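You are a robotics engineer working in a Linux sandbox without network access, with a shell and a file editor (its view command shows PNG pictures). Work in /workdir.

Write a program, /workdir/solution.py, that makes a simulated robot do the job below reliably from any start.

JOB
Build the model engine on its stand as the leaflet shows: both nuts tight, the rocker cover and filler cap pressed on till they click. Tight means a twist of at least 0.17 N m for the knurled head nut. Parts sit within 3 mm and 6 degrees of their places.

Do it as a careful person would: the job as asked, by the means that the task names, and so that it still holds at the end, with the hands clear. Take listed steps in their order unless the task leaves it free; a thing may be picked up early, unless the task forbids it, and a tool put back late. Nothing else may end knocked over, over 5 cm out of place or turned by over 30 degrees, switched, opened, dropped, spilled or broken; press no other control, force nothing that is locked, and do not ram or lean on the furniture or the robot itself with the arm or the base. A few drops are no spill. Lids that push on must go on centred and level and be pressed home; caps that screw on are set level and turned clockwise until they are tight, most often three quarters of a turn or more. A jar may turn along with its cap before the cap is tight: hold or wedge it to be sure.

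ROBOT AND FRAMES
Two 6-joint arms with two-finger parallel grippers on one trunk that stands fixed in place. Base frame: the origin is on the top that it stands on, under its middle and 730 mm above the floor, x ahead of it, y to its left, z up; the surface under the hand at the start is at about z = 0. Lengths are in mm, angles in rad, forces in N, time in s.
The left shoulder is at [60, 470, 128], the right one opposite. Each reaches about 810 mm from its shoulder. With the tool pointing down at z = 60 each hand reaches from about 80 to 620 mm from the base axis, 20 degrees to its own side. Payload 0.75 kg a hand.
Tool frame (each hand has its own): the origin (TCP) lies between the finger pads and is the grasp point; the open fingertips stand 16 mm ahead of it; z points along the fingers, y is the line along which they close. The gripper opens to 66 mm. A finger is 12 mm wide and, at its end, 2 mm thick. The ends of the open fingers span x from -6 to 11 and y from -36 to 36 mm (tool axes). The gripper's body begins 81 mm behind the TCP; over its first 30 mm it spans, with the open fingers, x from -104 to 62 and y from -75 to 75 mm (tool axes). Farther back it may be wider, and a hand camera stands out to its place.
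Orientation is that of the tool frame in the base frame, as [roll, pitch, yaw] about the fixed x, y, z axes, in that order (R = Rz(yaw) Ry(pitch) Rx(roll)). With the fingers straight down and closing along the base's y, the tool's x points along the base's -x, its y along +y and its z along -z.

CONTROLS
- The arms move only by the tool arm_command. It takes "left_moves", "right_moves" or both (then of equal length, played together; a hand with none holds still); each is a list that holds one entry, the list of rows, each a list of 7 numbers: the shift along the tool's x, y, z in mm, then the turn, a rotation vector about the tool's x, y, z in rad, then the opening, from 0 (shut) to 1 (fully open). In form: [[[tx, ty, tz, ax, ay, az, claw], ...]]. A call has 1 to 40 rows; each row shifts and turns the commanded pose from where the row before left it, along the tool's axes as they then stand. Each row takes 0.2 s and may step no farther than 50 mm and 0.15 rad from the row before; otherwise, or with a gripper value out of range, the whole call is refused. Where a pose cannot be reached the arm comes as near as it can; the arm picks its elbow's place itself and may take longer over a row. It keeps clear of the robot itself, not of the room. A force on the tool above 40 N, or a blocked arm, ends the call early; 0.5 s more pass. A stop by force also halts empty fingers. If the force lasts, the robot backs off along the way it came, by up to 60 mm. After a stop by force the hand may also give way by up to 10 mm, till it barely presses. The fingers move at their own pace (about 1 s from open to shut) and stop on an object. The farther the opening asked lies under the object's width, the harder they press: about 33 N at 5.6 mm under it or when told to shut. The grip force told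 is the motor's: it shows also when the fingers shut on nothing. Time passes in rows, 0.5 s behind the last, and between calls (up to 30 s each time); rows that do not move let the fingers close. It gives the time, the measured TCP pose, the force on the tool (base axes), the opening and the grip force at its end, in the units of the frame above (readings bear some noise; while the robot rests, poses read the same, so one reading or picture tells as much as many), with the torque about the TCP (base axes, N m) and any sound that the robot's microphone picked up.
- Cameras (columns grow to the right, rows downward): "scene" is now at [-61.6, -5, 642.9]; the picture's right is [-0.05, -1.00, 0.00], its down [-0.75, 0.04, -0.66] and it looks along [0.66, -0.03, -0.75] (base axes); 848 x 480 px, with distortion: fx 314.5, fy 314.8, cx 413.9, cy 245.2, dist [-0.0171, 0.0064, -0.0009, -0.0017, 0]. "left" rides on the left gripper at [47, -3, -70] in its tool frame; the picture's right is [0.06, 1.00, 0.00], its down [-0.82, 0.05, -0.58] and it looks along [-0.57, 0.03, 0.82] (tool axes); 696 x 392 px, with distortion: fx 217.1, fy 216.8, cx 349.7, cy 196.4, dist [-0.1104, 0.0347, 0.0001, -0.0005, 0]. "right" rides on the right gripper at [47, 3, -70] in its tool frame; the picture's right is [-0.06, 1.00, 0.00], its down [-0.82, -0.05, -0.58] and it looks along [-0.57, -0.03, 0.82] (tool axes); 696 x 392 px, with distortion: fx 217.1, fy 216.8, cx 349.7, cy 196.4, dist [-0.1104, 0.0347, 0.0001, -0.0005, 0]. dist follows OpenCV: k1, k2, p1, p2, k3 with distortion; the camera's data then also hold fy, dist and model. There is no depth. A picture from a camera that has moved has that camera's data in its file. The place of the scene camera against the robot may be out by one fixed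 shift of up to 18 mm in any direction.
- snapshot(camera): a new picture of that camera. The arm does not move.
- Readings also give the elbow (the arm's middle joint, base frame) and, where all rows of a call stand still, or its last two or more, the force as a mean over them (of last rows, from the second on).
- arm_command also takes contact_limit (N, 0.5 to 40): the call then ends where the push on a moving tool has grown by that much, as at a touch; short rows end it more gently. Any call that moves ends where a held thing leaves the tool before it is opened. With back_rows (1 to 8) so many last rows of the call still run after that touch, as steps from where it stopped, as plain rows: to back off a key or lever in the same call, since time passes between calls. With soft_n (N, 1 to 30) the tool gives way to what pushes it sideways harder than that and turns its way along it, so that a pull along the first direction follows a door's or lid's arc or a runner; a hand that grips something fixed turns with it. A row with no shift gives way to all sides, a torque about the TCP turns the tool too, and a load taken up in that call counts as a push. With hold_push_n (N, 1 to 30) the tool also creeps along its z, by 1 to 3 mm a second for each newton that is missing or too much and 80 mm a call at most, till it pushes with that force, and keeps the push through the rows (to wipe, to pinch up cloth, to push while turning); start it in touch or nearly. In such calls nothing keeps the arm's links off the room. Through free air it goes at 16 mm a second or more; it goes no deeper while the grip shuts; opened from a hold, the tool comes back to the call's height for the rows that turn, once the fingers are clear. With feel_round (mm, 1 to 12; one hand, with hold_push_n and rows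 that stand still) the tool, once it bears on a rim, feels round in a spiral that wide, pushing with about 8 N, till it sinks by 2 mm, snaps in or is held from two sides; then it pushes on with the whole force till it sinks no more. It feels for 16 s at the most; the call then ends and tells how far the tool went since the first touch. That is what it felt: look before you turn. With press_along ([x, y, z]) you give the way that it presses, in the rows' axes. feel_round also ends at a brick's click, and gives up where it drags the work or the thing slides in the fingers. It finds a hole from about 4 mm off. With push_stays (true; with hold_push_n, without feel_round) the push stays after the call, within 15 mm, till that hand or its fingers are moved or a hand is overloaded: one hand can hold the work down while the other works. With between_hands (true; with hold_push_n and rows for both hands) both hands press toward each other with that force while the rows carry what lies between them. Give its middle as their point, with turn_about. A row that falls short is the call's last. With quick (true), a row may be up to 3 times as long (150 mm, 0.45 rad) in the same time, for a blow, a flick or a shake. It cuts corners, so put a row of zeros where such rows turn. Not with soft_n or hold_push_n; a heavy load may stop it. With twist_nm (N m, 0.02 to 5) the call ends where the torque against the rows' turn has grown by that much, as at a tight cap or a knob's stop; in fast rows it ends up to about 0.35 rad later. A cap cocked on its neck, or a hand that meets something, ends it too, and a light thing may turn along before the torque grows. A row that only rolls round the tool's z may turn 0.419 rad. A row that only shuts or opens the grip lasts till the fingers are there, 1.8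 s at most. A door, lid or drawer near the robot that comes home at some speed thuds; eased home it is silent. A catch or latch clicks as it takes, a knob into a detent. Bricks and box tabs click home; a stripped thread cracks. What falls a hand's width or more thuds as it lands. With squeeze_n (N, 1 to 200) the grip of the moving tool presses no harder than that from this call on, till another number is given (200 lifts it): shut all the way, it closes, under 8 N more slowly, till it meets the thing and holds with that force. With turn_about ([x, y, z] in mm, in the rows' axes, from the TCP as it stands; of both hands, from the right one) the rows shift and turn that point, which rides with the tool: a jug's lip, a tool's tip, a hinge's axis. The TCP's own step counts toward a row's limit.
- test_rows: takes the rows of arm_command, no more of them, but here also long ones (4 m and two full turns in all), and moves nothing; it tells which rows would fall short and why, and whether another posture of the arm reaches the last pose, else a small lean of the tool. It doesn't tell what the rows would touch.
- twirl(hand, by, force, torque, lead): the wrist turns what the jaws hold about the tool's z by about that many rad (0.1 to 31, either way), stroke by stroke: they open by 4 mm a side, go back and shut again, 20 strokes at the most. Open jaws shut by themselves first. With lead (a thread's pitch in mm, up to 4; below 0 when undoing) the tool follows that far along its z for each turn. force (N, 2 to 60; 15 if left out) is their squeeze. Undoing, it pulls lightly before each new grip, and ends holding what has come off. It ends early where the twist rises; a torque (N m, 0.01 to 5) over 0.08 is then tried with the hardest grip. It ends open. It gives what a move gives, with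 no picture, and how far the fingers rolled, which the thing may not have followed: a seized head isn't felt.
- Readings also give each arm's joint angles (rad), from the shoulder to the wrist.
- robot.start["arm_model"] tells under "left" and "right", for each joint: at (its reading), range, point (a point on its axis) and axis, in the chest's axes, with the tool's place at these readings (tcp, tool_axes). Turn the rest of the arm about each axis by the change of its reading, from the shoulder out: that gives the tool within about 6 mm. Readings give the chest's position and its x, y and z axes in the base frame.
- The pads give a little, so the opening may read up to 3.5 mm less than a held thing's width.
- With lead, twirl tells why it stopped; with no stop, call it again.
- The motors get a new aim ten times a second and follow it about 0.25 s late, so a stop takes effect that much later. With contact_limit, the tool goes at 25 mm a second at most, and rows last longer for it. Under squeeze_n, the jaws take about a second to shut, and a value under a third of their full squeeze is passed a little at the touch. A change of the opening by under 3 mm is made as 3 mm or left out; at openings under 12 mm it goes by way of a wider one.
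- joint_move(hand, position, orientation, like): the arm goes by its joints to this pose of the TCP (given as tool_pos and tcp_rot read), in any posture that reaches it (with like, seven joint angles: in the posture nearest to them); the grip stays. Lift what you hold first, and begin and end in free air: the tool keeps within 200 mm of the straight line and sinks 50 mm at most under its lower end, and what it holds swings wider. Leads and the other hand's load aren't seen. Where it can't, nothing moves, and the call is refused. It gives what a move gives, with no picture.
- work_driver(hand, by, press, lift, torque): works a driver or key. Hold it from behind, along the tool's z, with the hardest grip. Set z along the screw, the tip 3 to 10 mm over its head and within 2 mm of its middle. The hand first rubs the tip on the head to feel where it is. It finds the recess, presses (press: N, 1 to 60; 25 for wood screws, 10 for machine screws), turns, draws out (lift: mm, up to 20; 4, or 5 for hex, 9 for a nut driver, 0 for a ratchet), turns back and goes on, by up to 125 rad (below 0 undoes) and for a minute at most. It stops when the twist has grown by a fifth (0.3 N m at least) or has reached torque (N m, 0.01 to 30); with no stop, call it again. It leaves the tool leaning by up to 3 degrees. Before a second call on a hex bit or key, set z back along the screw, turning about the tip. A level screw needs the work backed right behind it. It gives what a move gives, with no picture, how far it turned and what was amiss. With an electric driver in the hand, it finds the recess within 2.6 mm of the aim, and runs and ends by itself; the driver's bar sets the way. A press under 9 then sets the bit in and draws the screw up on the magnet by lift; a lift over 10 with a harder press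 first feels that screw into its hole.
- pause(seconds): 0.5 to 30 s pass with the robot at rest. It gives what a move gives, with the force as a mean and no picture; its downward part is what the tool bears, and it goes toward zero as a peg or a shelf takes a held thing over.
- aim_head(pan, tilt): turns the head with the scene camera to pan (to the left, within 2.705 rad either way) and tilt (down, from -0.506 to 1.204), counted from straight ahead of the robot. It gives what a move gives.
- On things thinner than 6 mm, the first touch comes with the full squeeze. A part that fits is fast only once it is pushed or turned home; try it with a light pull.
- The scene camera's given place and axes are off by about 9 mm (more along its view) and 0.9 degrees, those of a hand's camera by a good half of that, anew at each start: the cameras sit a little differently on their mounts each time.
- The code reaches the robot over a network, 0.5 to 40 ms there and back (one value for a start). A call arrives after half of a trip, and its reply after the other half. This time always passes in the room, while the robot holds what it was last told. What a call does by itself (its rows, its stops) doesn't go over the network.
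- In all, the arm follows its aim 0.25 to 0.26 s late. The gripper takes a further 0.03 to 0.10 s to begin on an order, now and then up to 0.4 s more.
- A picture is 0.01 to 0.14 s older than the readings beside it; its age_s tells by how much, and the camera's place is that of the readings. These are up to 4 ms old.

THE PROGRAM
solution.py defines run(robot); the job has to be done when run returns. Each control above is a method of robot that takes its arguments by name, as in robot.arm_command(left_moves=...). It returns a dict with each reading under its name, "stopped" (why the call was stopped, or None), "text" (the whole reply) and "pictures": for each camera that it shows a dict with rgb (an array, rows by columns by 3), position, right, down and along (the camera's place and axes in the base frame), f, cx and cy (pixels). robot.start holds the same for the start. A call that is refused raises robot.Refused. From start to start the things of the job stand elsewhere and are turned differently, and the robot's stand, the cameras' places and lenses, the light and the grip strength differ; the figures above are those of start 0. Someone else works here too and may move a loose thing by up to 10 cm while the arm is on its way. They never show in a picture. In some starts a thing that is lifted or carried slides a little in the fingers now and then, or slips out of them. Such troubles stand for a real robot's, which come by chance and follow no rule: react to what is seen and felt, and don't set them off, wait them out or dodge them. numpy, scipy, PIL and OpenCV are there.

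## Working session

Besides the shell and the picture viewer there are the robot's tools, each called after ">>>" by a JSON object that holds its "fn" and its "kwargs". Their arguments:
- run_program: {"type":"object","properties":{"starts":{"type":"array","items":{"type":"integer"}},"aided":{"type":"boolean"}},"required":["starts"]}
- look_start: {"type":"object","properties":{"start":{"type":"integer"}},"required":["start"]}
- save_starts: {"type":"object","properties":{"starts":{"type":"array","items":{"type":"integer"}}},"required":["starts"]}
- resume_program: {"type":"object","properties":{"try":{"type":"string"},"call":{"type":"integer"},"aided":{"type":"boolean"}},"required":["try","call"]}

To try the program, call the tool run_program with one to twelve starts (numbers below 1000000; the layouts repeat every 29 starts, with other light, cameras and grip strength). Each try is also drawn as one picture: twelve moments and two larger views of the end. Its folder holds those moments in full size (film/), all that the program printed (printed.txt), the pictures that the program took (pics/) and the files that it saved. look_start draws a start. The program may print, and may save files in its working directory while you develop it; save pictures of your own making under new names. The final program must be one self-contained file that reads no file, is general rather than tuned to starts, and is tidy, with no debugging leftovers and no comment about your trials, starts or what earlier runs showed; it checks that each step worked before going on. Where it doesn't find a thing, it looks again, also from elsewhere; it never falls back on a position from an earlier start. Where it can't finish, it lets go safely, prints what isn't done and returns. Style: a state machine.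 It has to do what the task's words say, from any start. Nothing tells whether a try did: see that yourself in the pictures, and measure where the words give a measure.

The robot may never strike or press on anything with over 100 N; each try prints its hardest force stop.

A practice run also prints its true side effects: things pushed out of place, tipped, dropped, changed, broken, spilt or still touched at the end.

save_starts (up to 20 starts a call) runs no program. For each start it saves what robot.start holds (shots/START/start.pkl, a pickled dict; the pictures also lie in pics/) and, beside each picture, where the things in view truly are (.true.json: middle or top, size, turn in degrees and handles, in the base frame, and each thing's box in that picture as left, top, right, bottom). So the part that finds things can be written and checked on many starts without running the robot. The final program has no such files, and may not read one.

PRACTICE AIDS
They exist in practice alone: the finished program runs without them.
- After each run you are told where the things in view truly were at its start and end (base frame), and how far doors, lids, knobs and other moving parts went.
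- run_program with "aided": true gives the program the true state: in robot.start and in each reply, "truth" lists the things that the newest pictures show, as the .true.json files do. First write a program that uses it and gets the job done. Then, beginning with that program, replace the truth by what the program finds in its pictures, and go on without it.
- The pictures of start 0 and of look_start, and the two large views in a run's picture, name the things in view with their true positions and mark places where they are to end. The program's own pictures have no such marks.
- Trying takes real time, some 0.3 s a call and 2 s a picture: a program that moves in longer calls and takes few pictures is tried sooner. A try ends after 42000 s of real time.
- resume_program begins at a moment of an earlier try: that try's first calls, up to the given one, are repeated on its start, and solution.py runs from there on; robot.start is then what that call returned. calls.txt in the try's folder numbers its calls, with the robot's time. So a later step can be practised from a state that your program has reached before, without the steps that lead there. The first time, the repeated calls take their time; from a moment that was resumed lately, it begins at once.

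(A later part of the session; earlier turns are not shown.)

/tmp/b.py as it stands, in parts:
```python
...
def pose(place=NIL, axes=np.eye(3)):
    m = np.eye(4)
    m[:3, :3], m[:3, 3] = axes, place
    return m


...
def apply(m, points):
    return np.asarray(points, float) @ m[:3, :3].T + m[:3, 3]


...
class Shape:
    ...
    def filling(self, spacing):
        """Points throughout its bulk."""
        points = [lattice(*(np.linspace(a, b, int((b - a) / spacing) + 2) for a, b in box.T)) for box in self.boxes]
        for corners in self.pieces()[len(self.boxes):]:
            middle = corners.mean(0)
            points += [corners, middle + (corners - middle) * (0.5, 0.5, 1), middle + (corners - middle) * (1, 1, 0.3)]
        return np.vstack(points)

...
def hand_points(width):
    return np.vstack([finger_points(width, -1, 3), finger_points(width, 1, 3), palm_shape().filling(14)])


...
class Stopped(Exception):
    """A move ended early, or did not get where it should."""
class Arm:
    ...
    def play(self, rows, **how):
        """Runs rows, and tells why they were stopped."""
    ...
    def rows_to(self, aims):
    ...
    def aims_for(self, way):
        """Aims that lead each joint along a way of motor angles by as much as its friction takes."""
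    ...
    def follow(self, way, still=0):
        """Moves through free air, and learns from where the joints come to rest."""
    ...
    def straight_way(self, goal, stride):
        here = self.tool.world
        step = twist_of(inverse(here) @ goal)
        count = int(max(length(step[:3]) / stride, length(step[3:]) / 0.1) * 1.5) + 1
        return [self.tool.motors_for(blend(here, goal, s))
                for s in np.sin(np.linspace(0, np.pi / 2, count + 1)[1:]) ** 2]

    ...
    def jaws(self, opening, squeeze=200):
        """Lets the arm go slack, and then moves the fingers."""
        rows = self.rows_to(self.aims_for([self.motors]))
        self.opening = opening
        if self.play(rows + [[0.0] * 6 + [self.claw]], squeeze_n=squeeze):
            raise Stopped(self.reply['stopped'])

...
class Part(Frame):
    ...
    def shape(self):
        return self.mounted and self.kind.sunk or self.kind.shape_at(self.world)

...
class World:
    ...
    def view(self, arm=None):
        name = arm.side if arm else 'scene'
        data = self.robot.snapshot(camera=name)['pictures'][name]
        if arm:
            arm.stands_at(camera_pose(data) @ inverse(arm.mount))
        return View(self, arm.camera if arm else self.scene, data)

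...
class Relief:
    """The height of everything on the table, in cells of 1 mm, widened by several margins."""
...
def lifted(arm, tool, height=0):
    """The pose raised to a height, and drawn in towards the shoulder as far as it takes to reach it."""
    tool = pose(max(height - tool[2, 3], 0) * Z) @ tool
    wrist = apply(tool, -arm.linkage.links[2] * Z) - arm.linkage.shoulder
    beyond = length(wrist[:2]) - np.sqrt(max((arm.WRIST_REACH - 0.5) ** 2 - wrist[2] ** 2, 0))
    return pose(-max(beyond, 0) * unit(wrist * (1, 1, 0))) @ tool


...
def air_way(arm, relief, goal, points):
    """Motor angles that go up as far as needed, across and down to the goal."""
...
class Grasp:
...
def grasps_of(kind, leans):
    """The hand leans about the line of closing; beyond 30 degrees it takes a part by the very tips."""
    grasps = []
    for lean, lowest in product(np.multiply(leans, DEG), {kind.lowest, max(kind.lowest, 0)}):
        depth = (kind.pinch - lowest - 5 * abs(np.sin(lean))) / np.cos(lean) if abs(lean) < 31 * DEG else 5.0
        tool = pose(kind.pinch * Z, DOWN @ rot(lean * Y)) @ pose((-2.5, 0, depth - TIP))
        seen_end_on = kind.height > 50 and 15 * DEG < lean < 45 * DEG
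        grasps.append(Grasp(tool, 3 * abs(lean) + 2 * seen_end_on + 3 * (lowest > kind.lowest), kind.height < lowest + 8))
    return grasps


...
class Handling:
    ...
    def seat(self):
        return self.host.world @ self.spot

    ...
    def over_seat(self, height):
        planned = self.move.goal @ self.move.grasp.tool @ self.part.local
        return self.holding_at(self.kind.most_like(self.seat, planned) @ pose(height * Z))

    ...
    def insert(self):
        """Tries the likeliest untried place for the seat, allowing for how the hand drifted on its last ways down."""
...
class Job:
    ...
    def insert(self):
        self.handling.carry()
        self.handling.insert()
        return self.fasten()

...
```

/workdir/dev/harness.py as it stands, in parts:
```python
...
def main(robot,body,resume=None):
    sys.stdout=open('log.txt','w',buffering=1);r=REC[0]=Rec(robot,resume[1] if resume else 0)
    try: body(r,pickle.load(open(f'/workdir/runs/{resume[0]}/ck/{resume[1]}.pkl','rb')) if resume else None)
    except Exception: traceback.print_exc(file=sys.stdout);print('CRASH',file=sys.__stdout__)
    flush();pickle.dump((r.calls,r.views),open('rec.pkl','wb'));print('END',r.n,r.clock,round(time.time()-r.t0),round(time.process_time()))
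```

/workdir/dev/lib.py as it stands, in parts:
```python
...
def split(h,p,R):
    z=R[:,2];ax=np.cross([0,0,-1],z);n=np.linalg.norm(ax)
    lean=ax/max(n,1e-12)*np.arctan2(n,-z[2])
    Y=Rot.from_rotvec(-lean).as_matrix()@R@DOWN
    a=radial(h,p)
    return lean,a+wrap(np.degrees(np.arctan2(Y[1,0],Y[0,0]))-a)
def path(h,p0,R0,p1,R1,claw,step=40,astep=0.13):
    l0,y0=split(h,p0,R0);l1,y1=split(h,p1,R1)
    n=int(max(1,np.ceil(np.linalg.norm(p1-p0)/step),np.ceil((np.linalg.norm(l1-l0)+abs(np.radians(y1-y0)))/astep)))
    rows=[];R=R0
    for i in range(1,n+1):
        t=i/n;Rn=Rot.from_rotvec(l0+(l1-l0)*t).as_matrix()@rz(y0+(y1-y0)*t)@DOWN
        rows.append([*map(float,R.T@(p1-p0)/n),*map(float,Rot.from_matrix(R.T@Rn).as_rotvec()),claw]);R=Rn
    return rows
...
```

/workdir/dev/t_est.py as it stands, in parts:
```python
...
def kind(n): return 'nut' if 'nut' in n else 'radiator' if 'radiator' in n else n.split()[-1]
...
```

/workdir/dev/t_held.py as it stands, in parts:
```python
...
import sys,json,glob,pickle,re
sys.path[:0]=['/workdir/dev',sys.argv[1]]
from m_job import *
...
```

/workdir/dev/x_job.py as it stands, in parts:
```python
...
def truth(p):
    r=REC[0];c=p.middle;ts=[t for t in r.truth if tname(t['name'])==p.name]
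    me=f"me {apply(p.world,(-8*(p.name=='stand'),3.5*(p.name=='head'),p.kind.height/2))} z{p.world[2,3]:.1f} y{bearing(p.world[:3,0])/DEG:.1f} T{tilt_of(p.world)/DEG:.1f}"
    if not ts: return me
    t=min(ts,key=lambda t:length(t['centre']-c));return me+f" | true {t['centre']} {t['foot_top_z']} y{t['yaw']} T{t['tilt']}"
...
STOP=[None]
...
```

```bash
cd /workdir && cat > /tmp/e.py <<'E'
import sys;sys.path.insert(0,'/workdir/dev');from sub import *
sub('j_plan','''        grasps.append(Grasp(tool, 3 * abs(lean) + 2 * seen_end_on + 3 * (lowest > kind.lowest), kind.height < lowest + 8))
''','''        cost = 3 * abs(lean) + 2 * seen_end_on + 3 * (lowest > kind.lowest)
        grasps.append(Grasp(tool, cost, kind.height < lowest + 8))
''')
E
python3 /tmp/e.py; python3 dev/build.py final /tmp/b.py
cat > dev/x_drop.py <<'E'
from x_job import *
import x_job
DONE=set();WHAT=['gasket']
_carry=Handling.carry
def carry(h):
    if h.kind.name in WHAT and h.kind.name not in DONE:
        DONE.add(h.kind.name);arm=h.arm;w=h.world
        rng=np.random.default_rng(int(os.getcwd().split('start')[-1])+len(DONE));u=rng.uniform(0.2,1.35)
        pts=np.vstack([hand_points(round(arm.width)),apply(h.part.local,h.kind.shape.filling(10))])
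        way=air_way(arm,Relief(w,h.part),h.over_seat(h.kind.depth+30),pts)
        if u<1: rows=arm.rows_to(arm.aims_for(way[:int(len(way)*u)+1]))
        else:
            arm.follow(way,1);rows=arm.rows_to(arm.aims_for(arm.straight_way(lifted(arm,pose(rng.uniform(-55,55)*h.seat[:3,1])@h.over_seat(h.kind.depth+22)),25)))
        arm.opening=h.kind.width+8;rows[-1][6]=arm.claw;arm.play(rows+[[0.]*6+[arm.claw]]);arm.jaws(0);w.view(None);print('DROPPED',round(u,2),truth(h.part));raise Stopped('injected drop')
    return _carry(h)
Handling.carry=carry
E
cat > solution.py <<'E'
import sys; sys.path[:0]=['/workdir/dev']
import harness,x_job,x_drop
x_job.STOP[0]=lambda job,name: job.setbacks>=4 or job.steps[0][0].name=='nut'
def run(robot): harness.main(robot,x_job.body)
E
```

```text
lines 2851 unused [] long []
```

>>> {"fn": "run_program", "kwargs": {"starts": [313,315,316,317,305,304,308,312,323,327,329,330], "aided": true}}

```text
start 313: the program ran to its end; ended at 627 s after 565 calls; force stops 0; side effects: none; picture: runs/053_start313/film.png
truly, at the start (base frame, mm): engine display stand middle [288.0, -28.0, 70.0], turned 17.0 degrees; model engine block middle [477.0, 165.0, 30.0], turned -90.0 degrees; model piston middle [500.0, 317.0, 21.0], turned 53.0 degrees; model piston middle [441.0, 332.0, 21.0], turned 116.0 degrees; model piston middle [258.0, 94.0, 21.0], turned 180.0 degrees; model piston middle [508.0, 267.0, 21.0], turned -147.0 degrees; model head gasket middle [392.0, 165.0, 19.0], turned -90.0 degrees; model cylinder head middle [461.0, -252.0, 28.0], turned -90.0 degrees; model air cleaner middle [214.0, -343.0, 18.0], turned -113.0 degrees; model exhaust stack middle [383.0, -252.0, 39.0], turned 49.0 degrees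; model radiator core middle [452.0, 283.0, 54.0], turned -90.0 degrees; model oil filter middle [208.0, 164.0, 26.0], turned -113.0 degrees; knurled head nut middle [269.0, -141.0, 16.0], turned 92.0 degrees; knurled head nut middle [470.0, -400.0, 16.0], turned 117.0 degrees; model rocker cover middle [340.0, -387.0, 21.0], turned 16.0 degrees; model filler cap middle [490.0, -359.0, 16.0], turned -177.0 degrees
truly, at the end (base frame, mm): engine display stand middle [289.0, -28.0, 70.0], turned 17.0 degrees; model engine block middle [297.0, -26.0, 74.0], turned -162.0 degrees; model piston middle [309.0, -22.0, 76.0], turned 55.0 degrees; model piston middle [285.0, -30.0, 75.0], turned -32.0 degrees; model piston middle [261.0, -37.0, 82.0], turned -102.0 degrees; model piston middle [333.0, -14.0, 82.0], turned -113.0 degrees; model head gasket middle [351.0, -102.0, 10.0], turned -167.0 degrees; model cylinder head middle [461.0, -252.0, 28.0], turned -90.0 degrees; model air cleaner middle [214.0, -343.0, 18.0], turned -113.0 degrees; model exhaust stack middle [383.0, -252.0, 39.0], turned 49.0 degrees; model radiator core middle [204.0, -54.0, 70.0], turned 17.0 degrees; model oil filter middle [259.0, -81.0, 42.0], turned -88.0 degrees; knurled head nut middle [269.0, -141.0, 16.0], turned 92.0 degrees; knurled head nut middle [470.0, -400.0, 16.0], turned 117.0 degrees; model rocker cover middle [340.0, -387.0, 21.0], turned 16.0 degrees; model filler cap middle [490.0, -359.0, 16.0], turned -177.0 degrees
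LEFT ['gasket', 'head', 'nut', 'nut', 'rocker cover', 'filler cap', 'exhaust stack', 'air cleaner'] the gasket is out of reach

start 315: the program ran to its end; ended at 486 s after 511 calls; force stops 0; side effects: none; picture: runs/053_start315/film.png
truly, at the start (base frame, mm): engine display stand middle [349.0, -21.0, 70.0], turned -91.0 degrees; model engine block middle [470.0, 180.0, 30.0], turned -91.0 degrees; model piston middle [269.0, 207.0, 21.0], turned -42.0 degrees; model piston middle [243.0, 38.0, 21.0], turned -80.0 degrees; model piston middle [235.0, -3.0, 21.0], turned 83.0 degrees; model piston middle [244.0, 80.0, 21.0], turned 17.0 degrees; model head gasket middle [385.0, 182.0, 19.0], turned -91.0 degrees; model cylinder head middle [443.0, -237.0, 28.0], turned -91.0 degrees; model air cleaner middle [301.0, -319.0, 18.0], turned -41.0 degrees; model exhaust stack middle [430.0, -329.0, 39.0], turned -24.0 degrees; model radiator core middle [448.0, 298.0, 54.0], turned -91.0 degrees; model oil filter middle [333.0, 334.0, 26.0], turned -57.0 degrees; knurled head nut middle [299.0, -444.0, 7.0], turned 114.0 degrees; knurled head nut middle [243.0, -346.0, 16.0], turned 168.0 degrees; model rocker cover middle [222.0, -68.0, 21.0], turned 163.0 degrees; model filler cap middle [309.0, -374.0, 16.0], turned -176.0 degrees
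truly, at the end (base frame, mm): engine display stand middle [349.0, -21.0, 70.0], turned -92.0 degrees; model engine block middle [349.0, -30.0, 74.0], turned 88.0 degrees; model piston middle [348.0, -67.0, 82.0], turned -44.0 degrees; model piston middle [350.0, -17.0, 75.0], turned -66.0 degrees; model piston middle [351.0, 8.0, 82.0], turned 73.0 degrees; model piston middle [349.0, -42.0, 76.0], turned 28.0 degrees; model head gasket middle [257.0, -48.0, 24.0], turned -84.0 degrees; model cylinder head middle [443.0, -237.0, 28.0], turned -91.0 degrees; model air cleaner middle [301.0, -319.0, 18.0], turned -41.0 degrees; model exhaust stack middle [430.0, -330.0, 39.0], turned -24.0 degrees; model radiator core middle [351.0, 67.0, 70.0], turned -92.0 degrees; model oil filter middle [308.0, 24.0, 42.0], turned -13.0 degrees; knurled head nut middle [299.0, -444.0, 7.0], turned 114.0 degrees; knurled head nut middle [243.0, -346.0, 16.0], turned 168.0 degrees; model rocker cover middle [222.0, -68.0, 21.0], turned 163.0 degrees; model filler cap middle [309.0, -374.0, 16.0], turned -176.0 degrees
LEFT ['gasket', 'head', 'nut', 'nut', 'rocker cover', 'filler cap', 'exhaust stack', 'air cleaner'] the gasket is out of reach

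start 316: the program ran to its end; ended at 518 s after 390 calls; force stops 0; side effects: none; picture: runs/053_start316/film.png
truly, at the start (base frame, mm): engine display stand middle [362.0, -39.0, 70.0], turned -90.0 degrees; model engine block middle [463.0, 96.0, 30.0], turned 86.0 degrees; model piston middle [507.0, 300.0, 21.0], turned -83.0 degrees; model piston middle [303.0, 182.0, 21.0], turned -160.0 degrees; model piston middle [243.0, 259.0, 21.0], turned -155.0 degrees; model piston middle [462.0, 225.0, 21.0], turned 145.0 degrees; model head gasket middle [392.0, 165.0, 19.0], turned -90.0 degrees; model cylinder head middle [461.0, -252.0, 28.0], turned -90.0 degrees; model air cleaner middle [271.0, -227.0, 18.0], turned 59.0 degrees; model exhaust stack middle [437.0, -425.0, 39.0], turned -2.0 degrees; model radiator core middle [452.0, 283.0, 54.0], turned -90.0 degrees; model oil filter middle [210.0, 171.0, 26.0], turned 34.0 degrees; knurled head nut middle [260.0, 116.0, 16.0], turned -149.0 degrees; knurled head nut middle [248.0, 3.0, 16.0], turned -48.0 degrees; model rocker cover middle [216.0, -343.0, 21.0], turned -48.0 degrees; model filler cap middle [373.0, -238.0, 16.0], turned 26.0 degrees
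truly, at the end (base frame, mm): engine display stand middle [362.0, -39.0, 70.0], turned -90.0 degrees; model engine block middle [363.0, -48.0, 74.0], turned 90.0 degrees; model piston middle [363.0, -11.0, 83.0], turned -128.0 degrees; model piston middle [363.0, -60.0, 76.0], turned -162.0 degrees; model piston middle [363.0, -85.0, 82.0], turned 147.0 degrees; model piston middle [363.0, -35.0, 75.0], turned 132.0 degrees; model head gasket middle [294.0, -27.0, 31.0], turned -95.0 degrees; model cylinder head middle [461.0, -252.0, 28.0], turned -90.0 degrees; model air cleaner middle [271.0, -227.0, 18.0], turned 59.0 degrees; model exhaust stack middle [437.0, -425.0, 39.0], turned -2.0 degrees; model radiator core middle [362.0, 50.0, 70.0], turned -90.0 degrees; model oil filter middle [322.0, 5.0, 43.0], turned -72.0 degrees; knurled head nut middle [260.0, 116.0, 16.0], turned -149.0 degrees; knurled head nut middle [248.0, 3.0, 16.0], turned -48.0 degrees; model rocker cover middle [216.0, -343.0, 21.0], turned -48.0 degrees; model filler cap middle [373.0, -238.0, 16.0], turned 26.0 degrees
LEFT ['gasket', 'head', 'nut', 'nut', 'rocker cover', 'filler cap', 'exhaust stack', 'air cleaner'] the gasket is out of reach

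start 317: the program ran to its end; ended at 594 s after 525 calls; force stops 0; side effects: none; picture: runs/053_start317/film.png
truly, at the start (base frame, mm): engine display stand middle [352.0, -41.0, 70.0], turned -91.0 degrees; model engine block middle [469.0, 162.0, 30.0], turned -91.0 degrees; model piston middle [262.0, 198.0, 21.0], turned 138.0 degrees; model piston middle [202.0, 81.0, 21.0], turned 127.0 degrees; model piston middle [239.0, 138.0, 21.0], turned 31.0 degrees; model piston middle [271.0, 321.0, 21.0], turned -174.0 degrees; model head gasket middle [384.0, 162.0, 19.0], turned -91.0 degrees; model cylinder head middle [449.0, -255.0, 28.0], turned -91.0 degrees; model air cleaner middle [248.0, -34.0, 18.0], turned 9.0 degrees; model exhaust stack middle [498.0, -386.0, 39.0], turned -120.0 degrees; model radiator core middle [445.0, 280.0, 54.0], turned -91.0 degrees; model oil filter middle [258.0, 63.0, 26.0], turned -97.0 degrees; knurled head nut middle [230.0, -391.0, 16.0], turned 25.0 degrees; knurled head nut middle [394.0, -428.0, 16.0], turned -147.0 degrees; model rocker cover middle [205.0, -311.0, 21.0], turned -135.0 degrees; model filler cap middle [230.0, 18.0, 16.0], turned -104.0 degrees
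truly, at the end (base frame, mm): engine display stand middle [353.0, -41.0, 70.0], turned -91.0 degrees; model engine block middle [352.0, -50.0, 74.0], turned 89.0 degrees; model piston middle [352.0, -62.0, 76.0], turned 137.0 degrees; model piston middle [352.0, -12.0, 83.0], turned -38.0 degrees; model piston middle [352.0, -37.0, 75.0], turned 40.0 degrees; model piston middle [351.0, -87.0, 83.0], turned -39.0 degrees; model head gasket middle [426.0, -50.0, 20.0], turned -91.0 degrees; model cylinder head middle [449.0, -255.0, 28.0], turned -91.0 degrees; model air cleaner middle [248.0, -34.0, 18.0], turned 9.0 degrees; model exhaust stack middle [498.0, -386.0, 39.0], turned -120.0 degrees; model radiator core middle [354.0, 47.0, 70.0], turned -91.0 degrees; model oil filter middle [311.0, 3.0, 42.0], turned -142.0 degrees; knurled head nut middle [230.0, -391.0, 16.0], turned 25.0 degrees; knurled head nut middle [394.0, -428.0, 16.0], turned -147.0 degrees; model rocker cover middle [205.0, -311.0, 21.0], turned -135.0 degrees; model filler cap middle [230.0, 18.0, 16.0], turned -104.0 degrees
LEFT ['gasket', 'head', 'nut', 'nut', 'rocker cover', 'filler cap', 'exhaust stack', 'air cleaner'] the gasket is out of reach

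start 305: the program ran to its end; ended at 548 s after 481 calls; force stops 0; side effects: none; picture: runs/053_start305/film.png
truly, at the start (base frame, mm): engine display stand middle [356.0, -42.0, 70.0], turned -90.0 degrees; model engine block middle [471.0, 162.0, 30.0], turned -90.0 degrees; model piston middle [232.0, 288.0, 21.0], turned 110.0 degrees; model piston middle [236.0, 205.0, 21.0], turned -80.0 degrees; model piston middle [287.0, 287.0, 21.0], turned 154.0 degrees; model piston middle [222.0, 67.0, 21.0], turned -40.0 degrees; model head gasket middle [386.0, 162.0, 19.0], turned -90.0 degrees; model cylinder head middle [455.0, -255.0, 28.0], turned -90.0 degrees; model air cleaner middle [462.0, -383.0, 18.0], turned -73.0 degrees; model exhaust stack middle [370.0, -303.0, 39.0], turned 48.0 degrees; model radiator core middle [446.0, 280.0, 54.0], turned -90.0 degrees; model oil filter middle [538.0, 352.0, 17.0], turned 69.0 degrees; knurled head nut middle [224.0, -41.0, 16.0], turned -8.0 degrees; knurled head nut middle [261.0, -83.0, 16.0], turned -116.0 degrees; model rocker cover middle [245.0, -323.0, 21.0], turned 84.0 degrees; model filler cap middle [327.0, -308.0, 16.0], turned -7.0 degrees
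truly, at the end (base frame, mm): engine display stand middle [356.0, -42.0, 70.0], turned -90.0 degrees; model engine block middle [356.0, -50.0, 74.0], turned 90.0 degrees; model piston middle [356.0, -37.0, 75.0], turned 106.0 degrees; model piston middle [357.0, -62.0, 76.0], turned -108.0 degrees; model piston middle [357.0, -87.0, 83.0], turned -57.0 degrees; model piston middle [356.0, -12.0, 82.0], turned 160.0 degrees; model head gasket middle [356.0, -50.0, 96.0], turned -90.0 degrees; model cylinder head middle [359.0, -51.0, 116.0], turned -90.0 degrees; model air cleaner middle [462.0, -383.0, 18.0], turned -73.0 degrees; model exhaust stack middle [370.0, -303.0, 39.0], turned 48.0 degrees; model radiator core middle [356.0, 46.0, 70.0], turned -90.0 degrees; model oil filter middle [314.0, 1.0, 42.0], turned 21.0 degrees; knurled head nut middle [224.0, -41.0, 16.0], turned -8.0 degrees; knurled head nut middle [261.0, -83.0, 16.0], turned -116.0 degrees; model rocker cover middle [245.0, -323.0, 21.0], turned 84.0 degrees; model filler cap middle [327.0, -308.0, 16.0], turned -7.0 degrees
LEFT ['nut', 'nut', 'rocker cover', 'filler cap', 'exhaust stack', 'air cleaner'] injected drop

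start 304: the program ran to its end; ended at 533 s after 473 calls; force stops 0; side effects: none; picture: runs/053_start304/film.png
truly, at the start (base frame, mm): engine display stand middle [404.0, -19.0, 70.0], turned -99.0 degrees; model engine block middle [473.0, 176.0, 30.0], turned -90.0 degrees; model piston middle [242.0, 26.0, 21.0], turned -99.0 degrees; model piston middle [219.0, 123.0, 21.0], turned 135.0 degrees; model piston middle [289.0, 338.0, 21.0], turned -89.0 degrees; model piston middle [262.0, -78.0, 21.0], turned 100.0 degrees; model head gasket middle [388.0, 177.0, 19.0], turned -90.0 degrees; model cylinder head middle [456.0, -240.0, 28.0], turned -90.0 degrees; model air cleaner middle [354.0, -332.0, 18.0], turned -139.0 degrees; model exhaust stack middle [230.0, -310.0, 39.0], turned -37.0 degrees; model radiator core middle [449.0, 295.0, 54.0], turned -90.0 degrees; model oil filter middle [249.0, 286.0, 26.0], turned 120.0 degrees; knurled head nut middle [487.0, -352.0, 16.0], turned 40.0 degrees; knurled head nut middle [506.0, -446.0, 7.0], turned 39.0 degrees; model rocker cover middle [267.0, -396.0, 21.0], turned -138.0 degrees; model filler cap middle [232.0, -13.0, 16.0], turned -62.0 degrees
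truly, at the end (base frame, mm): engine display stand middle [378.0, -15.0, 70.0], turned -99.0 degrees; model engine block middle [377.0, -22.0, 74.0], turned 81.0 degrees; model piston middle [379.0, -10.0, 75.0], turned -110.0 degrees; model piston middle [383.0, 15.0, 82.0], turned 131.0 degrees; model piston middle [371.0, -59.0, 82.0], turned -153.0 degrees; model piston middle [375.0, -34.0, 75.0], turned 106.0 degrees; model head gasket middle [460.0, -48.0, 10.0], turned -101.0 degrees; model cylinder head middle [456.0, -241.0, 28.0], turned -90.0 degrees; model air cleaner middle [354.0, -332.0, 18.0], turned -139.0 degrees; model exhaust stack middle [230.0, -310.0, 39.0], turned -37.0 degrees; model radiator core middle [392.0, 73.0, 70.0], turned -99.0 degrees; model oil filter middle [344.0, 35.0, 42.0], turned -174.0 degrees; model rocker cover middle [267.0, -396.0, 21.0], turned -138.0 degrees; model filler cap middle [232.0, -13.0, 16.0], turned -62.0 degrees; engine project board middle [358.0, -35.0, 12.0], turned -90.0 degrees; engine leaflet middle [627.0, -26.0, 133.0], turned -91.0 degrees
LEFT ['gasket', 'head', 'nut', 'nut', 'rocker cover', 'filler cap', 'exhaust stack', 'air cleaner'] the gasket is out of reach

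start 308: the program ran to its end; ended at 555 s after 494 calls; force stops 0; side effects: none; picture: runs/053_start308/film.png
truly, at the start (base frame, mm): engine display stand middle [357.0, -45.0, 70.0], turned 3.0 degrees; model engine block middle [462.0, 170.0, 30.0], turned -90.0 degrees; model piston middle [352.0, 281.0, 21.0], turned -96.0 degrees; model piston middle [217.0, -25.0, 21.0], turned 81.0 degrees; model piston middle [295.0, 203.0, 21.0], turned -116.0 degrees; model piston middle [284.0, 79.0, 21.0], turned 31.0 degrees; model head gasket middle [377.0, 170.0, 19.0], turned -90.0 degrees; model cylinder head middle [444.0, -247.0, 28.0], turned -90.0 degrees; model air cleaner middle [328.0, -330.0, 18.0], turned 18.0 degrees; model exhaust stack middle [501.0, -355.0, 39.0], turned 95.0 degrees; model radiator core middle [437.0, 288.0, 54.0], turned -90.0 degrees; model oil filter middle [210.0, 170.0, 26.0], turned -51.0 degrees; knurled head nut middle [345.0, -181.0, 16.0], turned -42.0 degrees; knurled head nut middle [281.0, -206.0, 16.0], turned -67.0 degrees; model rocker cover middle [306.0, -426.0, 20.0], turned -16.0 degrees; model filler cap middle [436.0, -376.0, 16.0], turned 12.0 degrees
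truly, at the end (base frame, mm): engine display stand middle [343.0, -51.0, 70.0], turned -6.0 degrees; model engine block middle [352.0, -52.0, 74.0], turned -5.0 degrees; model head gasket middle [352.0, -52.0, 96.0], turned 175.0 degrees; model cylinder head middle [352.0, -49.0, 116.0], turned -6.0 degrees; model air cleaner middle [328.0, -330.0, 18.0], turned 18.0 degrees; model exhaust stack middle [501.0, -355.0, 39.0], turned 95.0 degrees; model radiator core middle [255.0, -42.0, 70.0], turned -6.0 degrees; model oil filter middle [296.0, -88.0, 42.0], turned -47.0 degrees; knurled head nut middle [345.0, -180.0, 16.0], turned -42.0 degrees; knurled head nut middle [281.0, -206.0, 16.0], turned -67.0 degrees; model rocker cover middle [306.0, -427.0, 20.0], turned -15.0 degrees; model filler cap middle [436.0, -376.0, 16.0], turned 12.0 degrees; engine project board middle [346.0, -41.0, 12.0], turned -90.0 degrees; engine leaflet middle [631.0, -66.0, 133.0], turned -89.0 degrees; silicone tub middle [647.0, 443.0, 50.0], turned -76.0 degrees
LEFT ['nut', 'nut', 'rocker cover', 'filler cap', 'exhaust stack', 'air cleaner'] injected drop

start 312: the program ran to its end; ended at 541 s after 527 calls; force stops 0; side effects: none; picture: runs/053_start312/film.png
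truly, at the start (base frame, mm): engine display stand middle [280.0, -39.0, 70.0], turned -23.0 degrees; model engine block middle [458.0, 161.0, 30.0], turned -88.0 degrees; model piston middle [411.0, 320.0, 21.0], turned 144.0 degrees; model piston middle [346.0, 293.0, 21.0], turned 3.0 degrees; model piston middle [236.0, 267.0, 21.0], turned -137.0 degrees; model piston middle [246.0, 96.0, 21.0], turned -65.0 degrees; model head gasket middle [373.0, 158.0, 19.0], turned -88.0 degrees; model cylinder head middle [454.0, -256.0, 28.0], turned -88.0 degrees; model air cleaner middle [505.0, -368.0, 18.0], turned -154.0 degrees; model exhaust stack middle [350.0, -278.0, 39.0], turned 97.0 degrees; model radiator core middle [430.0, 278.0, 54.0], turned -88.0 degrees; model oil filter middle [266.0, 352.0, 17.0], turned -85.0 degrees; knurled head nut middle [284.0, -280.0, 16.0], turned -111.0 degrees; knurled head nut middle [189.0, -314.0, 10.0], turned -69.0 degrees; model rocker cover middle [334.0, -431.0, 21.0], turned 156.0 degrees; model filler cap middle [299.0, -351.0, 16.0], turned 57.0 degrees
truly, at the end (base frame, mm): engine display stand middle [280.0, -39.0, 70.0], turned -23.0 degrees; model engine block middle [288.0, -43.0, 74.0], turned 157.0 degrees; model piston middle [322.0, -58.0, 82.0], turned -29.0 degrees; model piston middle [299.0, -48.0, 76.0], turned -5.0 degrees; model piston middle [253.0, -29.0, 83.0], turned -113.0 degrees; model piston middle [276.0, -38.0, 75.0], turned -46.0 degrees; model head gasket middle [287.0, -43.0, 96.0], turned -23.0 degrees; model cylinder head middle [289.0, -40.0, 116.0], turned -23.0 degrees; model air cleaner middle [505.0, -368.0, 18.0], turned -154.0 degrees; model exhaust stack middle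 [350.0, -278.0, 39.0], turned 97.0 degrees; model radiator core middle [198.0, -5.0, 70.0], turned -23.0 degrees; model oil filter middle [223.0, -61.0, 42.0], turned -125.0 degrees; knurled head nut middle [284.0, -281.0, 16.0], turned -111.0 degrees; knurled head nut middle [189.0, -314.0, 10.0], turned -70.0 degrees; model rocker cover middle [334.0, -431.0, 21.0], turned 156.0 degrees; model filler cap middle [299.0, -351.0, 16.0], turned 57.0 degrees
LEFT ['nut', 'nut', 'rocker cover', 'filler cap', 'exhaust stack', 'air cleaner'] injected drop

start 323: the program ran to its end; ended at 692 s after 523 calls; force stops 0; side effects: none; picture: runs/053_start323/film.png
truly, at the start (base frame, mm): engine display stand middle [352.0, -37.0, 70.0], turned -89.0 degrees; model engine block middle [462.0, 103.0, 30.0], turned -102.0 degrees; model piston middle [540.0, 292.0, 12.0], turned -35.0 degrees; model piston middle [202.0, -86.0, 21.0], turned 20.0 degrees; model piston middle [259.0, 329.0, 21.0], turned -45.0 degrees; model piston middle [505.0, 253.0, 21.0], turned 89.0 degrees; model head gasket middle [380.0, 168.0, 19.0], turned -89.0 degrees; model cylinder head middle [453.0, -249.0, 28.0], turned -89.0 degrees; model air cleaner middle [425.0, -430.0, 16.0], turned 118.0 degrees; model exhaust stack middle [296.0, -247.0, 39.0], turned -60.0 degrees; model radiator core middle [439.0, 286.0, 54.0], turned -89.0 degrees; model oil filter middle [206.0, 268.0, 26.0], turned 94.0 degrees; knurled head nut middle [225.0, 2.0, 16.0], turned 129.0 degrees; knurled head nut middle [204.0, 80.0, 16.0], turned -25.0 degrees; model rocker cover middle [204.0, -304.0, 21.0], turned 104.0 degrees; model filler cap middle [358.0, -245.0, 16.0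], turned -55.0 degrees
truly, at the end (base frame, mm): engine display stand middle [352.0, -37.0, 70.0], turned -89.0 degrees; model engine block middle [351.0, -44.0, 74.0], turned -89.0 degrees; model piston middle [351.0, -7.0, 82.0], turned -170.0 degrees; model piston middle [352.0, -82.0, 82.0], turned 26.0 degrees; model piston middle [351.0, -57.0, 75.0], turned -73.0 degrees; model piston middle [351.0, -32.0, 75.0], turned 76.0 degrees; model head gasket middle [394.0, 119.0, 21.0], turned -71.0 degrees; model cylinder head middle [453.0, -249.0, 28.0], turned -89.0 degrees; model air cleaner middle [425.0, -431.0, 16.0], turned 117.0 degrees; model exhaust stack middle [296.0, -247.0, 39.0], turned -60.0 degrees; model radiator core middle [351.0, 52.0, 70.0], turned -90.0 degrees; model oil filter middle [310.0, 6.0, 42.0], turned -12.0 degrees; knurled head nut middle [225.0, 2.0, 16.0], turned 129.0 degrees; knurled head nut middle [204.0, 80.0, 16.0], turned -25.0 degrees; model rocker cover middle [204.0, -304.0, 21.0], turned 104.0 degrees; model filler cap middle [358.0, -245.0, 16.0], turned -55.0 degrees
LEFT ['gasket', 'head', 'nut', 'nut', 'rocker cover', 'filler cap', 'exhaust stack', 'air cleaner'] the fingers did not close on the gasket

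start 327: the program ran to its end; ended at 1679 s after 1171 calls; force stops 0; side effects: none; picture: runs/053_start327/film.png
truly, at the start (base frame, mm): engine display stand middle [362.0, -39.0, 70.0], turned -90.0 degrees; model engine block middle [467.0, 125.0, 30.0], turned 85.0 degrees; model piston middle [403.0, 349.0, 12.0], turned 107.0 degrees; model piston middle [203.0, 161.0, 21.0], turned 36.0 degrees; model piston middle [465.0, 324.0, 21.0], turned 96.0 degrees; model piston middle [219.0, 260.0, 21.0], turned -129.0 degrees; model head gasket middle [392.0, 165.0, 19.0], turned -90.0 degrees; model cylinder head middle [461.0, -252.0, 28.0], turned -90.0 degrees; model air cleaner middle [236.0, -68.0, 18.0], turned 119.0 degrees; model exhaust stack middle [248.0, -338.0, 39.0], turned -129.0 degrees; model radiator core middle [452.0, 283.0, 54.0], turned -90.0 degrees; model oil filter middle [549.0, 289.0, 10.0], turned 103.0 degrees; knurled head nut middle [407.0, -351.0, 16.0], turned 11.0 degrees; knurled head nut middle [347.0, -220.0, 16.0], turned -17.0 degrees; model rocker cover middle [286.0, -394.0, 21.0], turned 2.0 degrees; model filler cap middle [455.0, -360.0, 16.0], turned 136.0 degrees
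truly, at the end (base frame, mm): engine display stand middle [362.0, -39.0, 70.0], turned -90.0 degrees; model engine block middle [362.0, -48.0, 74.0], turned 90.0 degrees; model piston middle [362.0, -85.0, 82.0], turned -162.0 degrees; model piston middle [362.0, -10.0, 82.0], turned 53.0 degrees; model head gasket middle [362.0, -47.0, 108.0], turned -90.0 degrees; model cylinder head middle [461.0, -252.0, 28.0], turned -90.0 degrees; model air cleaner middle [236.0, -68.0, 18.0], turned 119.0 degrees; model exhaust stack middle [248.0, -338.0, 39.0], turned -129.0 degrees; model radiator core middle [362.0, 50.0, 70.0], turned -90.0 degrees; model oil filter middle [320.0, 5.0, 42.0], turned 123.0 degrees; knurled head nut middle [407.0, -351.0, 16.0], turned 11.0 degrees; knurled head nut middle [347.0, -220.0, 16.0], turned -17.0 degrees; model rocker cover middle [286.0, -394.0, 21.0], turned 2.0 degrees; model filler cap middle [455.0, -360.0, 16.0], turned 136.0 degrees; silicone tub middle [647.0, 443.0, 50.0], turned -76.0 degrees; yellow resin bottle middle [677.0, -477.0, 63.0], turned -98.0 degrees
LEFT ['gasket', 'head', 'nut', 'nut', 'rocker cover', 'filler cap', 'exhaust stack', 'air cleaner'] no gasket was found

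start 329: the program ran to its end; ended at 303 s after 345 calls; force stops 0; side effects: oil filter is still touched; engine stand is still touched; picture: runs/053_start329/film.png
truly, at the start (base frame, mm): engine display stand middle [405.0, -30.0, 70.0], turned 95.0 degrees; model engine block middle [477.0, 165.0, 30.0], turned -90.0 degrees; model piston middle [467.0, 349.0, 10.0], turned 1.0 degrees; model piston middle [541.0, 286.0, 12.0], turned -168.0 degrees; model piston middle [218.0, -52.0, 21.0], turned 65.0 degrees; model piston middle [242.0, 173.0, 21.0], turned 54.0 degrees; model head gasket middle [392.0, 165.0, 19.0], turned -90.0 degrees; model cylinder head middle [461.0, -252.0, 28.0], turned -90.0 degrees; model air cleaner middle [259.0, -400.0, 18.0], turned -180.0 degrees; model exhaust stack middle [335.0, -375.0, 39.0], turned 38.0 degrees; model radiator core middle [452.0, 283.0, 54.0], turned -90.0 degrees; model oil filter middle [315.0, 267.0, 26.0], turned -76.0 degrees; knurled head nut middle [277.0, -113.0, 16.0], turned -80.0 degrees; knurled head nut middle [246.0, -344.0, 16.0], turned -23.0 degrees; model rocker cover middle [490.0, -378.0, 21.0], turned 123.0 degrees; model filler cap middle [310.0, -271.0, 16.0], turned -132.0 degrees
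truly, at the end (base frame, mm): engine display stand middle [417.0, 5.0, 71.0], turned 114.0 degrees; model engine block middle [477.0, 165.0, 30.0], turned -90.0 degrees; model piston middle [467.0, 349.0, 10.0], turned 1.0 degrees; model piston middle [541.0, 286.0, 12.0], turned -168.0 degrees; model piston middle [218.0, -52.0, 21.0], turned 65.0 degrees; model piston middle [242.0, 173.0, 21.0], turned 54.0 degrees; model head gasket middle [385.0, 183.0, 19.0], turned -87.0 degrees; model cylinder head middle [461.0, -252.0, 28.0], turned -90.0 degrees; model air cleaner middle [259.0, -400.0, 18.0], turned -180.0 degrees; model exhaust stack middle [335.0, -375.0, 39.0], turned 38.0 degrees; model radiator core middle [467.0, -142.0, 16.0], turned -176.0 degrees; model oil filter middle [431.0, -58.0, 104.0], turned -131.0 degrees; knurled head nut middle [277.0, -113.0, 16.0], turned -80.0 degrees; knurled head nut middle [246.0, -344.0, 16.0], turned -23.0 degrees; model rocker cover middle [490.0, -378.0, 21.0], turned 124.0 degrees; model filler cap middle [310.0, -271.0, 16.0], turned -131.0 degrees
LEFT ['oil filter', 'block', 'piston', 'piston', 'piston', 'piston', 'gasket', 'head', 'nut', 'nut', 'rocker cover', 'filler cap', 'exhaust stack', 'air cleaner'] the arm fell short

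start 330: the program ran to its end; ended at 670 s after 595 calls; force stops 0; side effects: none; picture: runs/053_start330/film.png
truly, at the start (base frame, mm): engine display stand middle [390.0, -52.0, 70.0], turned -69.0 degrees; model engine block middle [477.0, 165.0, 30.0], turned -90.0 degrees; model piston middle [406.0, 353.0, 10.0], turned -9.0 degrees; model piston middle [323.0, 106.0, 21.0], turned -124.0 degrees; model piston middle [352.0, 277.0, 21.0], turned -47.0 degrees; model piston middle [217.0, 47.0, 21.0], turned 153.0 degrees; model head gasket middle [392.0, 165.0, 19.0], turned -90.0 degrees; model cylinder head middle [461.0, -252.0, 28.0], turned -90.0 degrees; model air cleaner middle [295.0, -397.0, 18.0], turned 28.0 degrees; model exhaust stack middle [315.0, -210.0, 39.0], turned -90.0 degrees; model radiator core middle [452.0, 283.0, 54.0], turned -90.0 degrees; model oil filter middle [217.0, 199.0, 26.0], turned 131.0 degrees; knurled head nut middle [204.0, -37.0, 16.0], turned -104.0 degrees; knurled head nut middle [269.0, -119.0, 16.0], turned -102.0 degrees; model rocker cover middle [410.0, -437.0, 19.0], turned -33.0 degrees; model filler cap middle [345.0, -298.0, 16.0], turned -35.0 degrees
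truly, at the end (base frame, mm): engine display stand middle [376.0, -63.0, 70.0], turned -68.0 degrees; model engine block middle [378.0, -72.0, 74.0], turned -68.0 degrees; model piston middle [364.0, -37.0, 82.0], turned -180.0 degrees; model piston middle [392.0, -106.0, 82.0], turned -172.0 degrees; model head gasket middle [379.0, -71.0, 111.0], turned -68.0 degrees; model cylinder head middle [461.0, -252.0, 28.0], turned -90.0 degrees; model air cleaner middle [295.0, -397.0, 18.0], turned 28.0 degrees; model exhaust stack middle [315.0, -210.0, 39.0], turned -90.0 degrees; model radiator core middle [343.0, 19.0, 70.0], turned -69.0 degrees; model oil filter middle [321.0, -38.0, 42.0], turned 58.0 degrees; knurled head nut middle [204.0, -37.0, 16.0], turned -104.0 degrees; knurled head nut middle [269.0, -119.0, 16.0], turned -102.0 degrees; model rocker cover middle [410.0, -437.0, 19.0], turned -33.0 degrees; model filler cap middle [345.0, -298.0, 16.0], turned -35.0 degrees; engine project board middle [362.0, -47.0, 12.0], turned -90.0 degrees; engine leaflet middle [630.0, -58.0, 133.0], turned -90.0 degrees
LEFT ['gasket', 'head', 'nut', 'nut', 'rocker cover', 'filler cap', 'exhaust stack', 'air cleaner'] stopped in row 4 (left hand): the held thing left the tool; the commanded pose is now the measured one
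```

```bash
cd /workdir; for d in runs/053_*; do echo $d; grep DROPPED $d/log.txt | sed 's/me .*|//'; dev/brief.sh $(basename $d) | grep -E "gasket|head|!!|END|Given|Error|CRASH|POP|force" | cut -c1-400; done
```

```text
runs/053_start304
DROPPED 1.02  true [460.0, -48.0, 10.0] [9.0, 11.0] y-101.0 T0
[432] gasket l1.7 [20,20]  !!injected drop RECOVER[448,t497] SEARCH[451,t502]i+ !!the gasket is out of reach RECOVER[459,t512] SEARCH[459,t512]i+ !!the gasket is out of reach RECOVER[465,t522] SEARCH[465,t522]i+ !!the gasket is out of reach RECOVER[473,t533]
Given up (the gasket is out of reach). Not done: gasket, head, nut, nut, rocker cover, filler cap, exhaust stack, air cleaner
END 473 533.0 1089 49
runs/053_start305
DROPPED 0.27  true [389.0, 162.0, 19.0] [18.0, 20.0] y-89.0 T0
[371] gasket l1.7 [20,20]  !!injected drop RECOVER[386,t442] SEARCH[389,t446]+
[392] gasket l1.7 [20,20] aa t5.6/0.1 t-1.1/0.0 t-10.8/0.6 |0.9
[432] head r0.9 [0,0] aaa t1.0/0.5 t-2.6/0.6 t-7.5/0.7 end 0.1 [-0.2 -1.1] 0.3 |0.7
Given up (injected drop). Not done: nut, nut, rocker cover, filler cap, exhaust stack, air cleaner
END 481 548.5 1376 36
runs/053_start308
DROPPED 0.47  true [385.0, 81.0, 10.0] [9.0, 11.0] y-130.0 T0
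[383] gasket l2.3 [30,30]  !!injected drop RECOVER[397,t445] SEARCH[400,t450]+
[403] gasket r1.8 [20,20] aaa t4.4/0.1 t-2.2/0.2 t-8.5/0.5 t-14.8/0.5 |0.93
[445] head r0.7 [0,0] aaa t4.2/0.2 t-0.3/0.4 t-4.6/0.9 t-9.4/1.0 end 0.8 [-0.2 -0.4] 0.9 |0.74
Given up (injected drop). Not done: nut, nut, rocker cover, filler cap, exhaust stack, air cleaner
END 494 555.4 1361 44
runs/053_start312
DROPPED 0.93  true [366.0, 35.0, 10.0] [9.0, 11.0] y-32.0 T0
[392] gasket l1.2 [10,10]  !!injected drop RECOVER[407,t414] |0.0 |0.0 |0.0 SEARCH[417,t432]+
[434] gasket l4.0 [10,10] aa t5.1/0.2 t0.1/0.3 t-3.2/0.2 t-7.5/1.5 t-11.5/2.9 t-12.7/2.4 |0.84
[482] head r0.8 [0,0] aa t2.8/0.2 t-2.0/0.5 t-7.9/1.4 end 0.4 [0.5 -0.1] 0.0 |0.8
Given up (injected drop). Not done: nut, nut, rocker cover, filler cap, exhaust stack, air cleaner
END 527 541.4 1345 38
runs/053_start313
DROPPED 1.26  true [299.0, -24.0, 131.0] [130.0, 132.0] y-162.0 T0
[436] gasket l1.6 [0,1]  !!injected drop RECOVER[453,t507] SEARCH[456,t512]iiiiiiiiiiiiiii+ !!the gasket is out of reach RECOVER[531,t621] SEARCH[531,t621]+ !!the gasket is out of reach RECOVER[548,t623] SEARCH[548,t623]+ !!the gasket is out of reach RECOVER[565,t626]
Given up (the gasket is out of reach). Not done: gasket, head, nut, nut, rocker cover, filler cap, exhaust stack, air cleaner
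END 565 625.6 1228 57
runs/053_start315
DROPPED 1.35  true [257.0, -48.0, 24.0] [9.0, 39.0] y-84.0 T167
[485] gasket l1.6 [10,10]  !!injected drop RECOVER[501,t471] SEARCH[504,t476]+ !!the gasket is out of reach RECOVER[507,t481] SEARCH[507,t481]+ !!the gasket is out of reach RECOVER[509,t483] SEARCH[509,t483]+ !!the gasket is out of reach RECOVER[511,t486]
Given up (the gasket is out of reach). Not done: gasket, head, nut, nut, rocker cover, filler cap, exhaust stack, air cleaner
END 511 485.7 1043 38
runs/053_start316
DROPPED 1.27  true [294.0, -27.0, 31.0] [9.0, 52.0] y-95.0 T54
[365] gasket l1.7 [20,20]  !!injected drop RECOVER[380,t504] SEARCH[383,t509]+ !!the gasket is out of reach RECOVER[386,t514] SEARCH[386,t514]+ !!the gasket is out of reach RECOVER[388,t516] SEARCH[388,t516]+ !!the gasket is out of reach RECOVER[390,t518]
Given up (the gasket is out of reach). Not done: gasket, head, nut, nut, rocker cover, filler cap, exhaust stack, air cleaner
END 390 518.0 1047 42
runs/053_start317
DROPPED 1.3  true [426.0, -50.0, 20.0] [9.0, 31.0] y-91.0 T22
[456] gasket l1.7 [20,20]  !!injected drop RECOVER[472,t468] SEARCH[475,t472]ii+ !!the gasket is out of reach RECOVER[491,t512] SEARCH[491,t512]ii+ !!the gasket is out of reach RECOVER[507,t553] SEARCH[507,t553]ii+ !!the gasket is out of reach RECOVER[525,t594]
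Given up (the gasket is out of reach). Not done: gasket, head, nut, nut, rocker cover, filler cap, exhaust stack, air cleaner
END 525 594.4 1104 50
runs/053_start323
DROPPED 0.48  true [412.0, 128.0, 19.0] [9.0, 30.0] y-74.0 T20
[403] gasket l1.7 [20,20]  !!injected drop RECOVER[417,t500] SEARCH[420,t504]iiiiiiiiii+
[469] gasket l1.6 [20,20]  SEARCH[473,t616]ii+
[487] gasket l1.6 [20,20]  STOP[495] the held thing left t !!stopped in row 2 (left hand): the held thing left the tool; t RECOVER[495,t658]
[500] gasket l1.6 [20,20]  STOP[508] the held thing left t !!stopped in row 2 (left hand): the held thing left the tool; t RECOVER[508,t672]
[513] gasket l1.7 [20,20]  !!the fingers did not close on the gasket RECOVER[523,t692]
Given up (the fingers did not close on the gasket). Not done: gasket, head, nut, nut, rocker cover, filler cap, exhaust stack, air cleaner
END 523 691.7 1257 58
runs/053_start327
DROPPED 1.27  true [362.0, -47.0, 108.0] [96.0, 121.0] y-90.0 T10
[588] gasket l1.7 [20,20]  !!injected drop RECOVER[603,t563] SEARCH[606,t568]iiiiiiiiiiiiiiiiiiiiiiiiiiiiiiiiiiiiiiiiiiiii !!no gasket was found RECOVER[789,t933] SEARCH[792,t937]iiiiiiiiiiiiiiiiiiiiiiiiiiiiiiiiiiiiiiiiiiiii !!no gasket was found RECOVER[989,t1328] SEARCH[992,t1333]iiiiiiiiiiiiiiiiiiiiiiiiiiiiiiiiiiiiiiiiiiiii !!no gasket was found RECOVER[1171,t1679]
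Given up (no gasket was found). Not done: gasket, head, nut, nut, rocker cover, filler cap, exhaust stack, air cleaner
END 1171 1679.0 2170 166
runs/053_start329
[212]  filter r3.5 [0,0]  !!the arm fell short RECOVER[225,t223] SET_DOWN[229,t226]
[253]  filter r3.5 [0,0]  !!the arm fell short RECOVER[265,t249] SET_DOWN[269,t252]
[293]  filter r3.5 [0,0]  !!the arm fell short RECOVER[306,t277] SET_DOWN[310,t281]
[333]  filter r3.5 [0,0]  !!the arm fell short RECOVER[345,t303]
Given up (the arm fell short). Not done: oil filter, block, piston, piston, piston, piston, gasket, head, nut, nut, rocker cover, filler cap, exhaust stack, air cleaner
END 345 302.8 539 34
runs/053_start330
DROPPED 0.59  true [414.0, 68.0, 19.0] [9.0, 29.0] y-76.0 T15
[490] gasket l2.2 [30,30]  THUD !!injected drop RECOVER[505,t549] SEARCH[508,t554]i+
[516] gasket l4.9 [30,30]  !!the fingers did not close on the gasket RECOVER[526,t583] SEARCH[529,t587]+
[532] gasket l5.9 [30,30]  STOP[543] the held thing left t !!stopped in row 6 (left hand): the held thing left the tool; t RECOVER[543,t605] SEARCH[548,t610]+
[551] gasket l5.9 [30,30] a t2.6/0.2 t-1.8/1.7 t-5.2/2.7 t-6.2/5.4 t-9.3/8.3 t-9.2/9.3 STOP[595] the held thing left t !!stopped in row 4 (left hand): the held thing left the tool; t RECOVER[595,t670]
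 STOPGiven the held thing left t
END 595 669.8 1430 60
```

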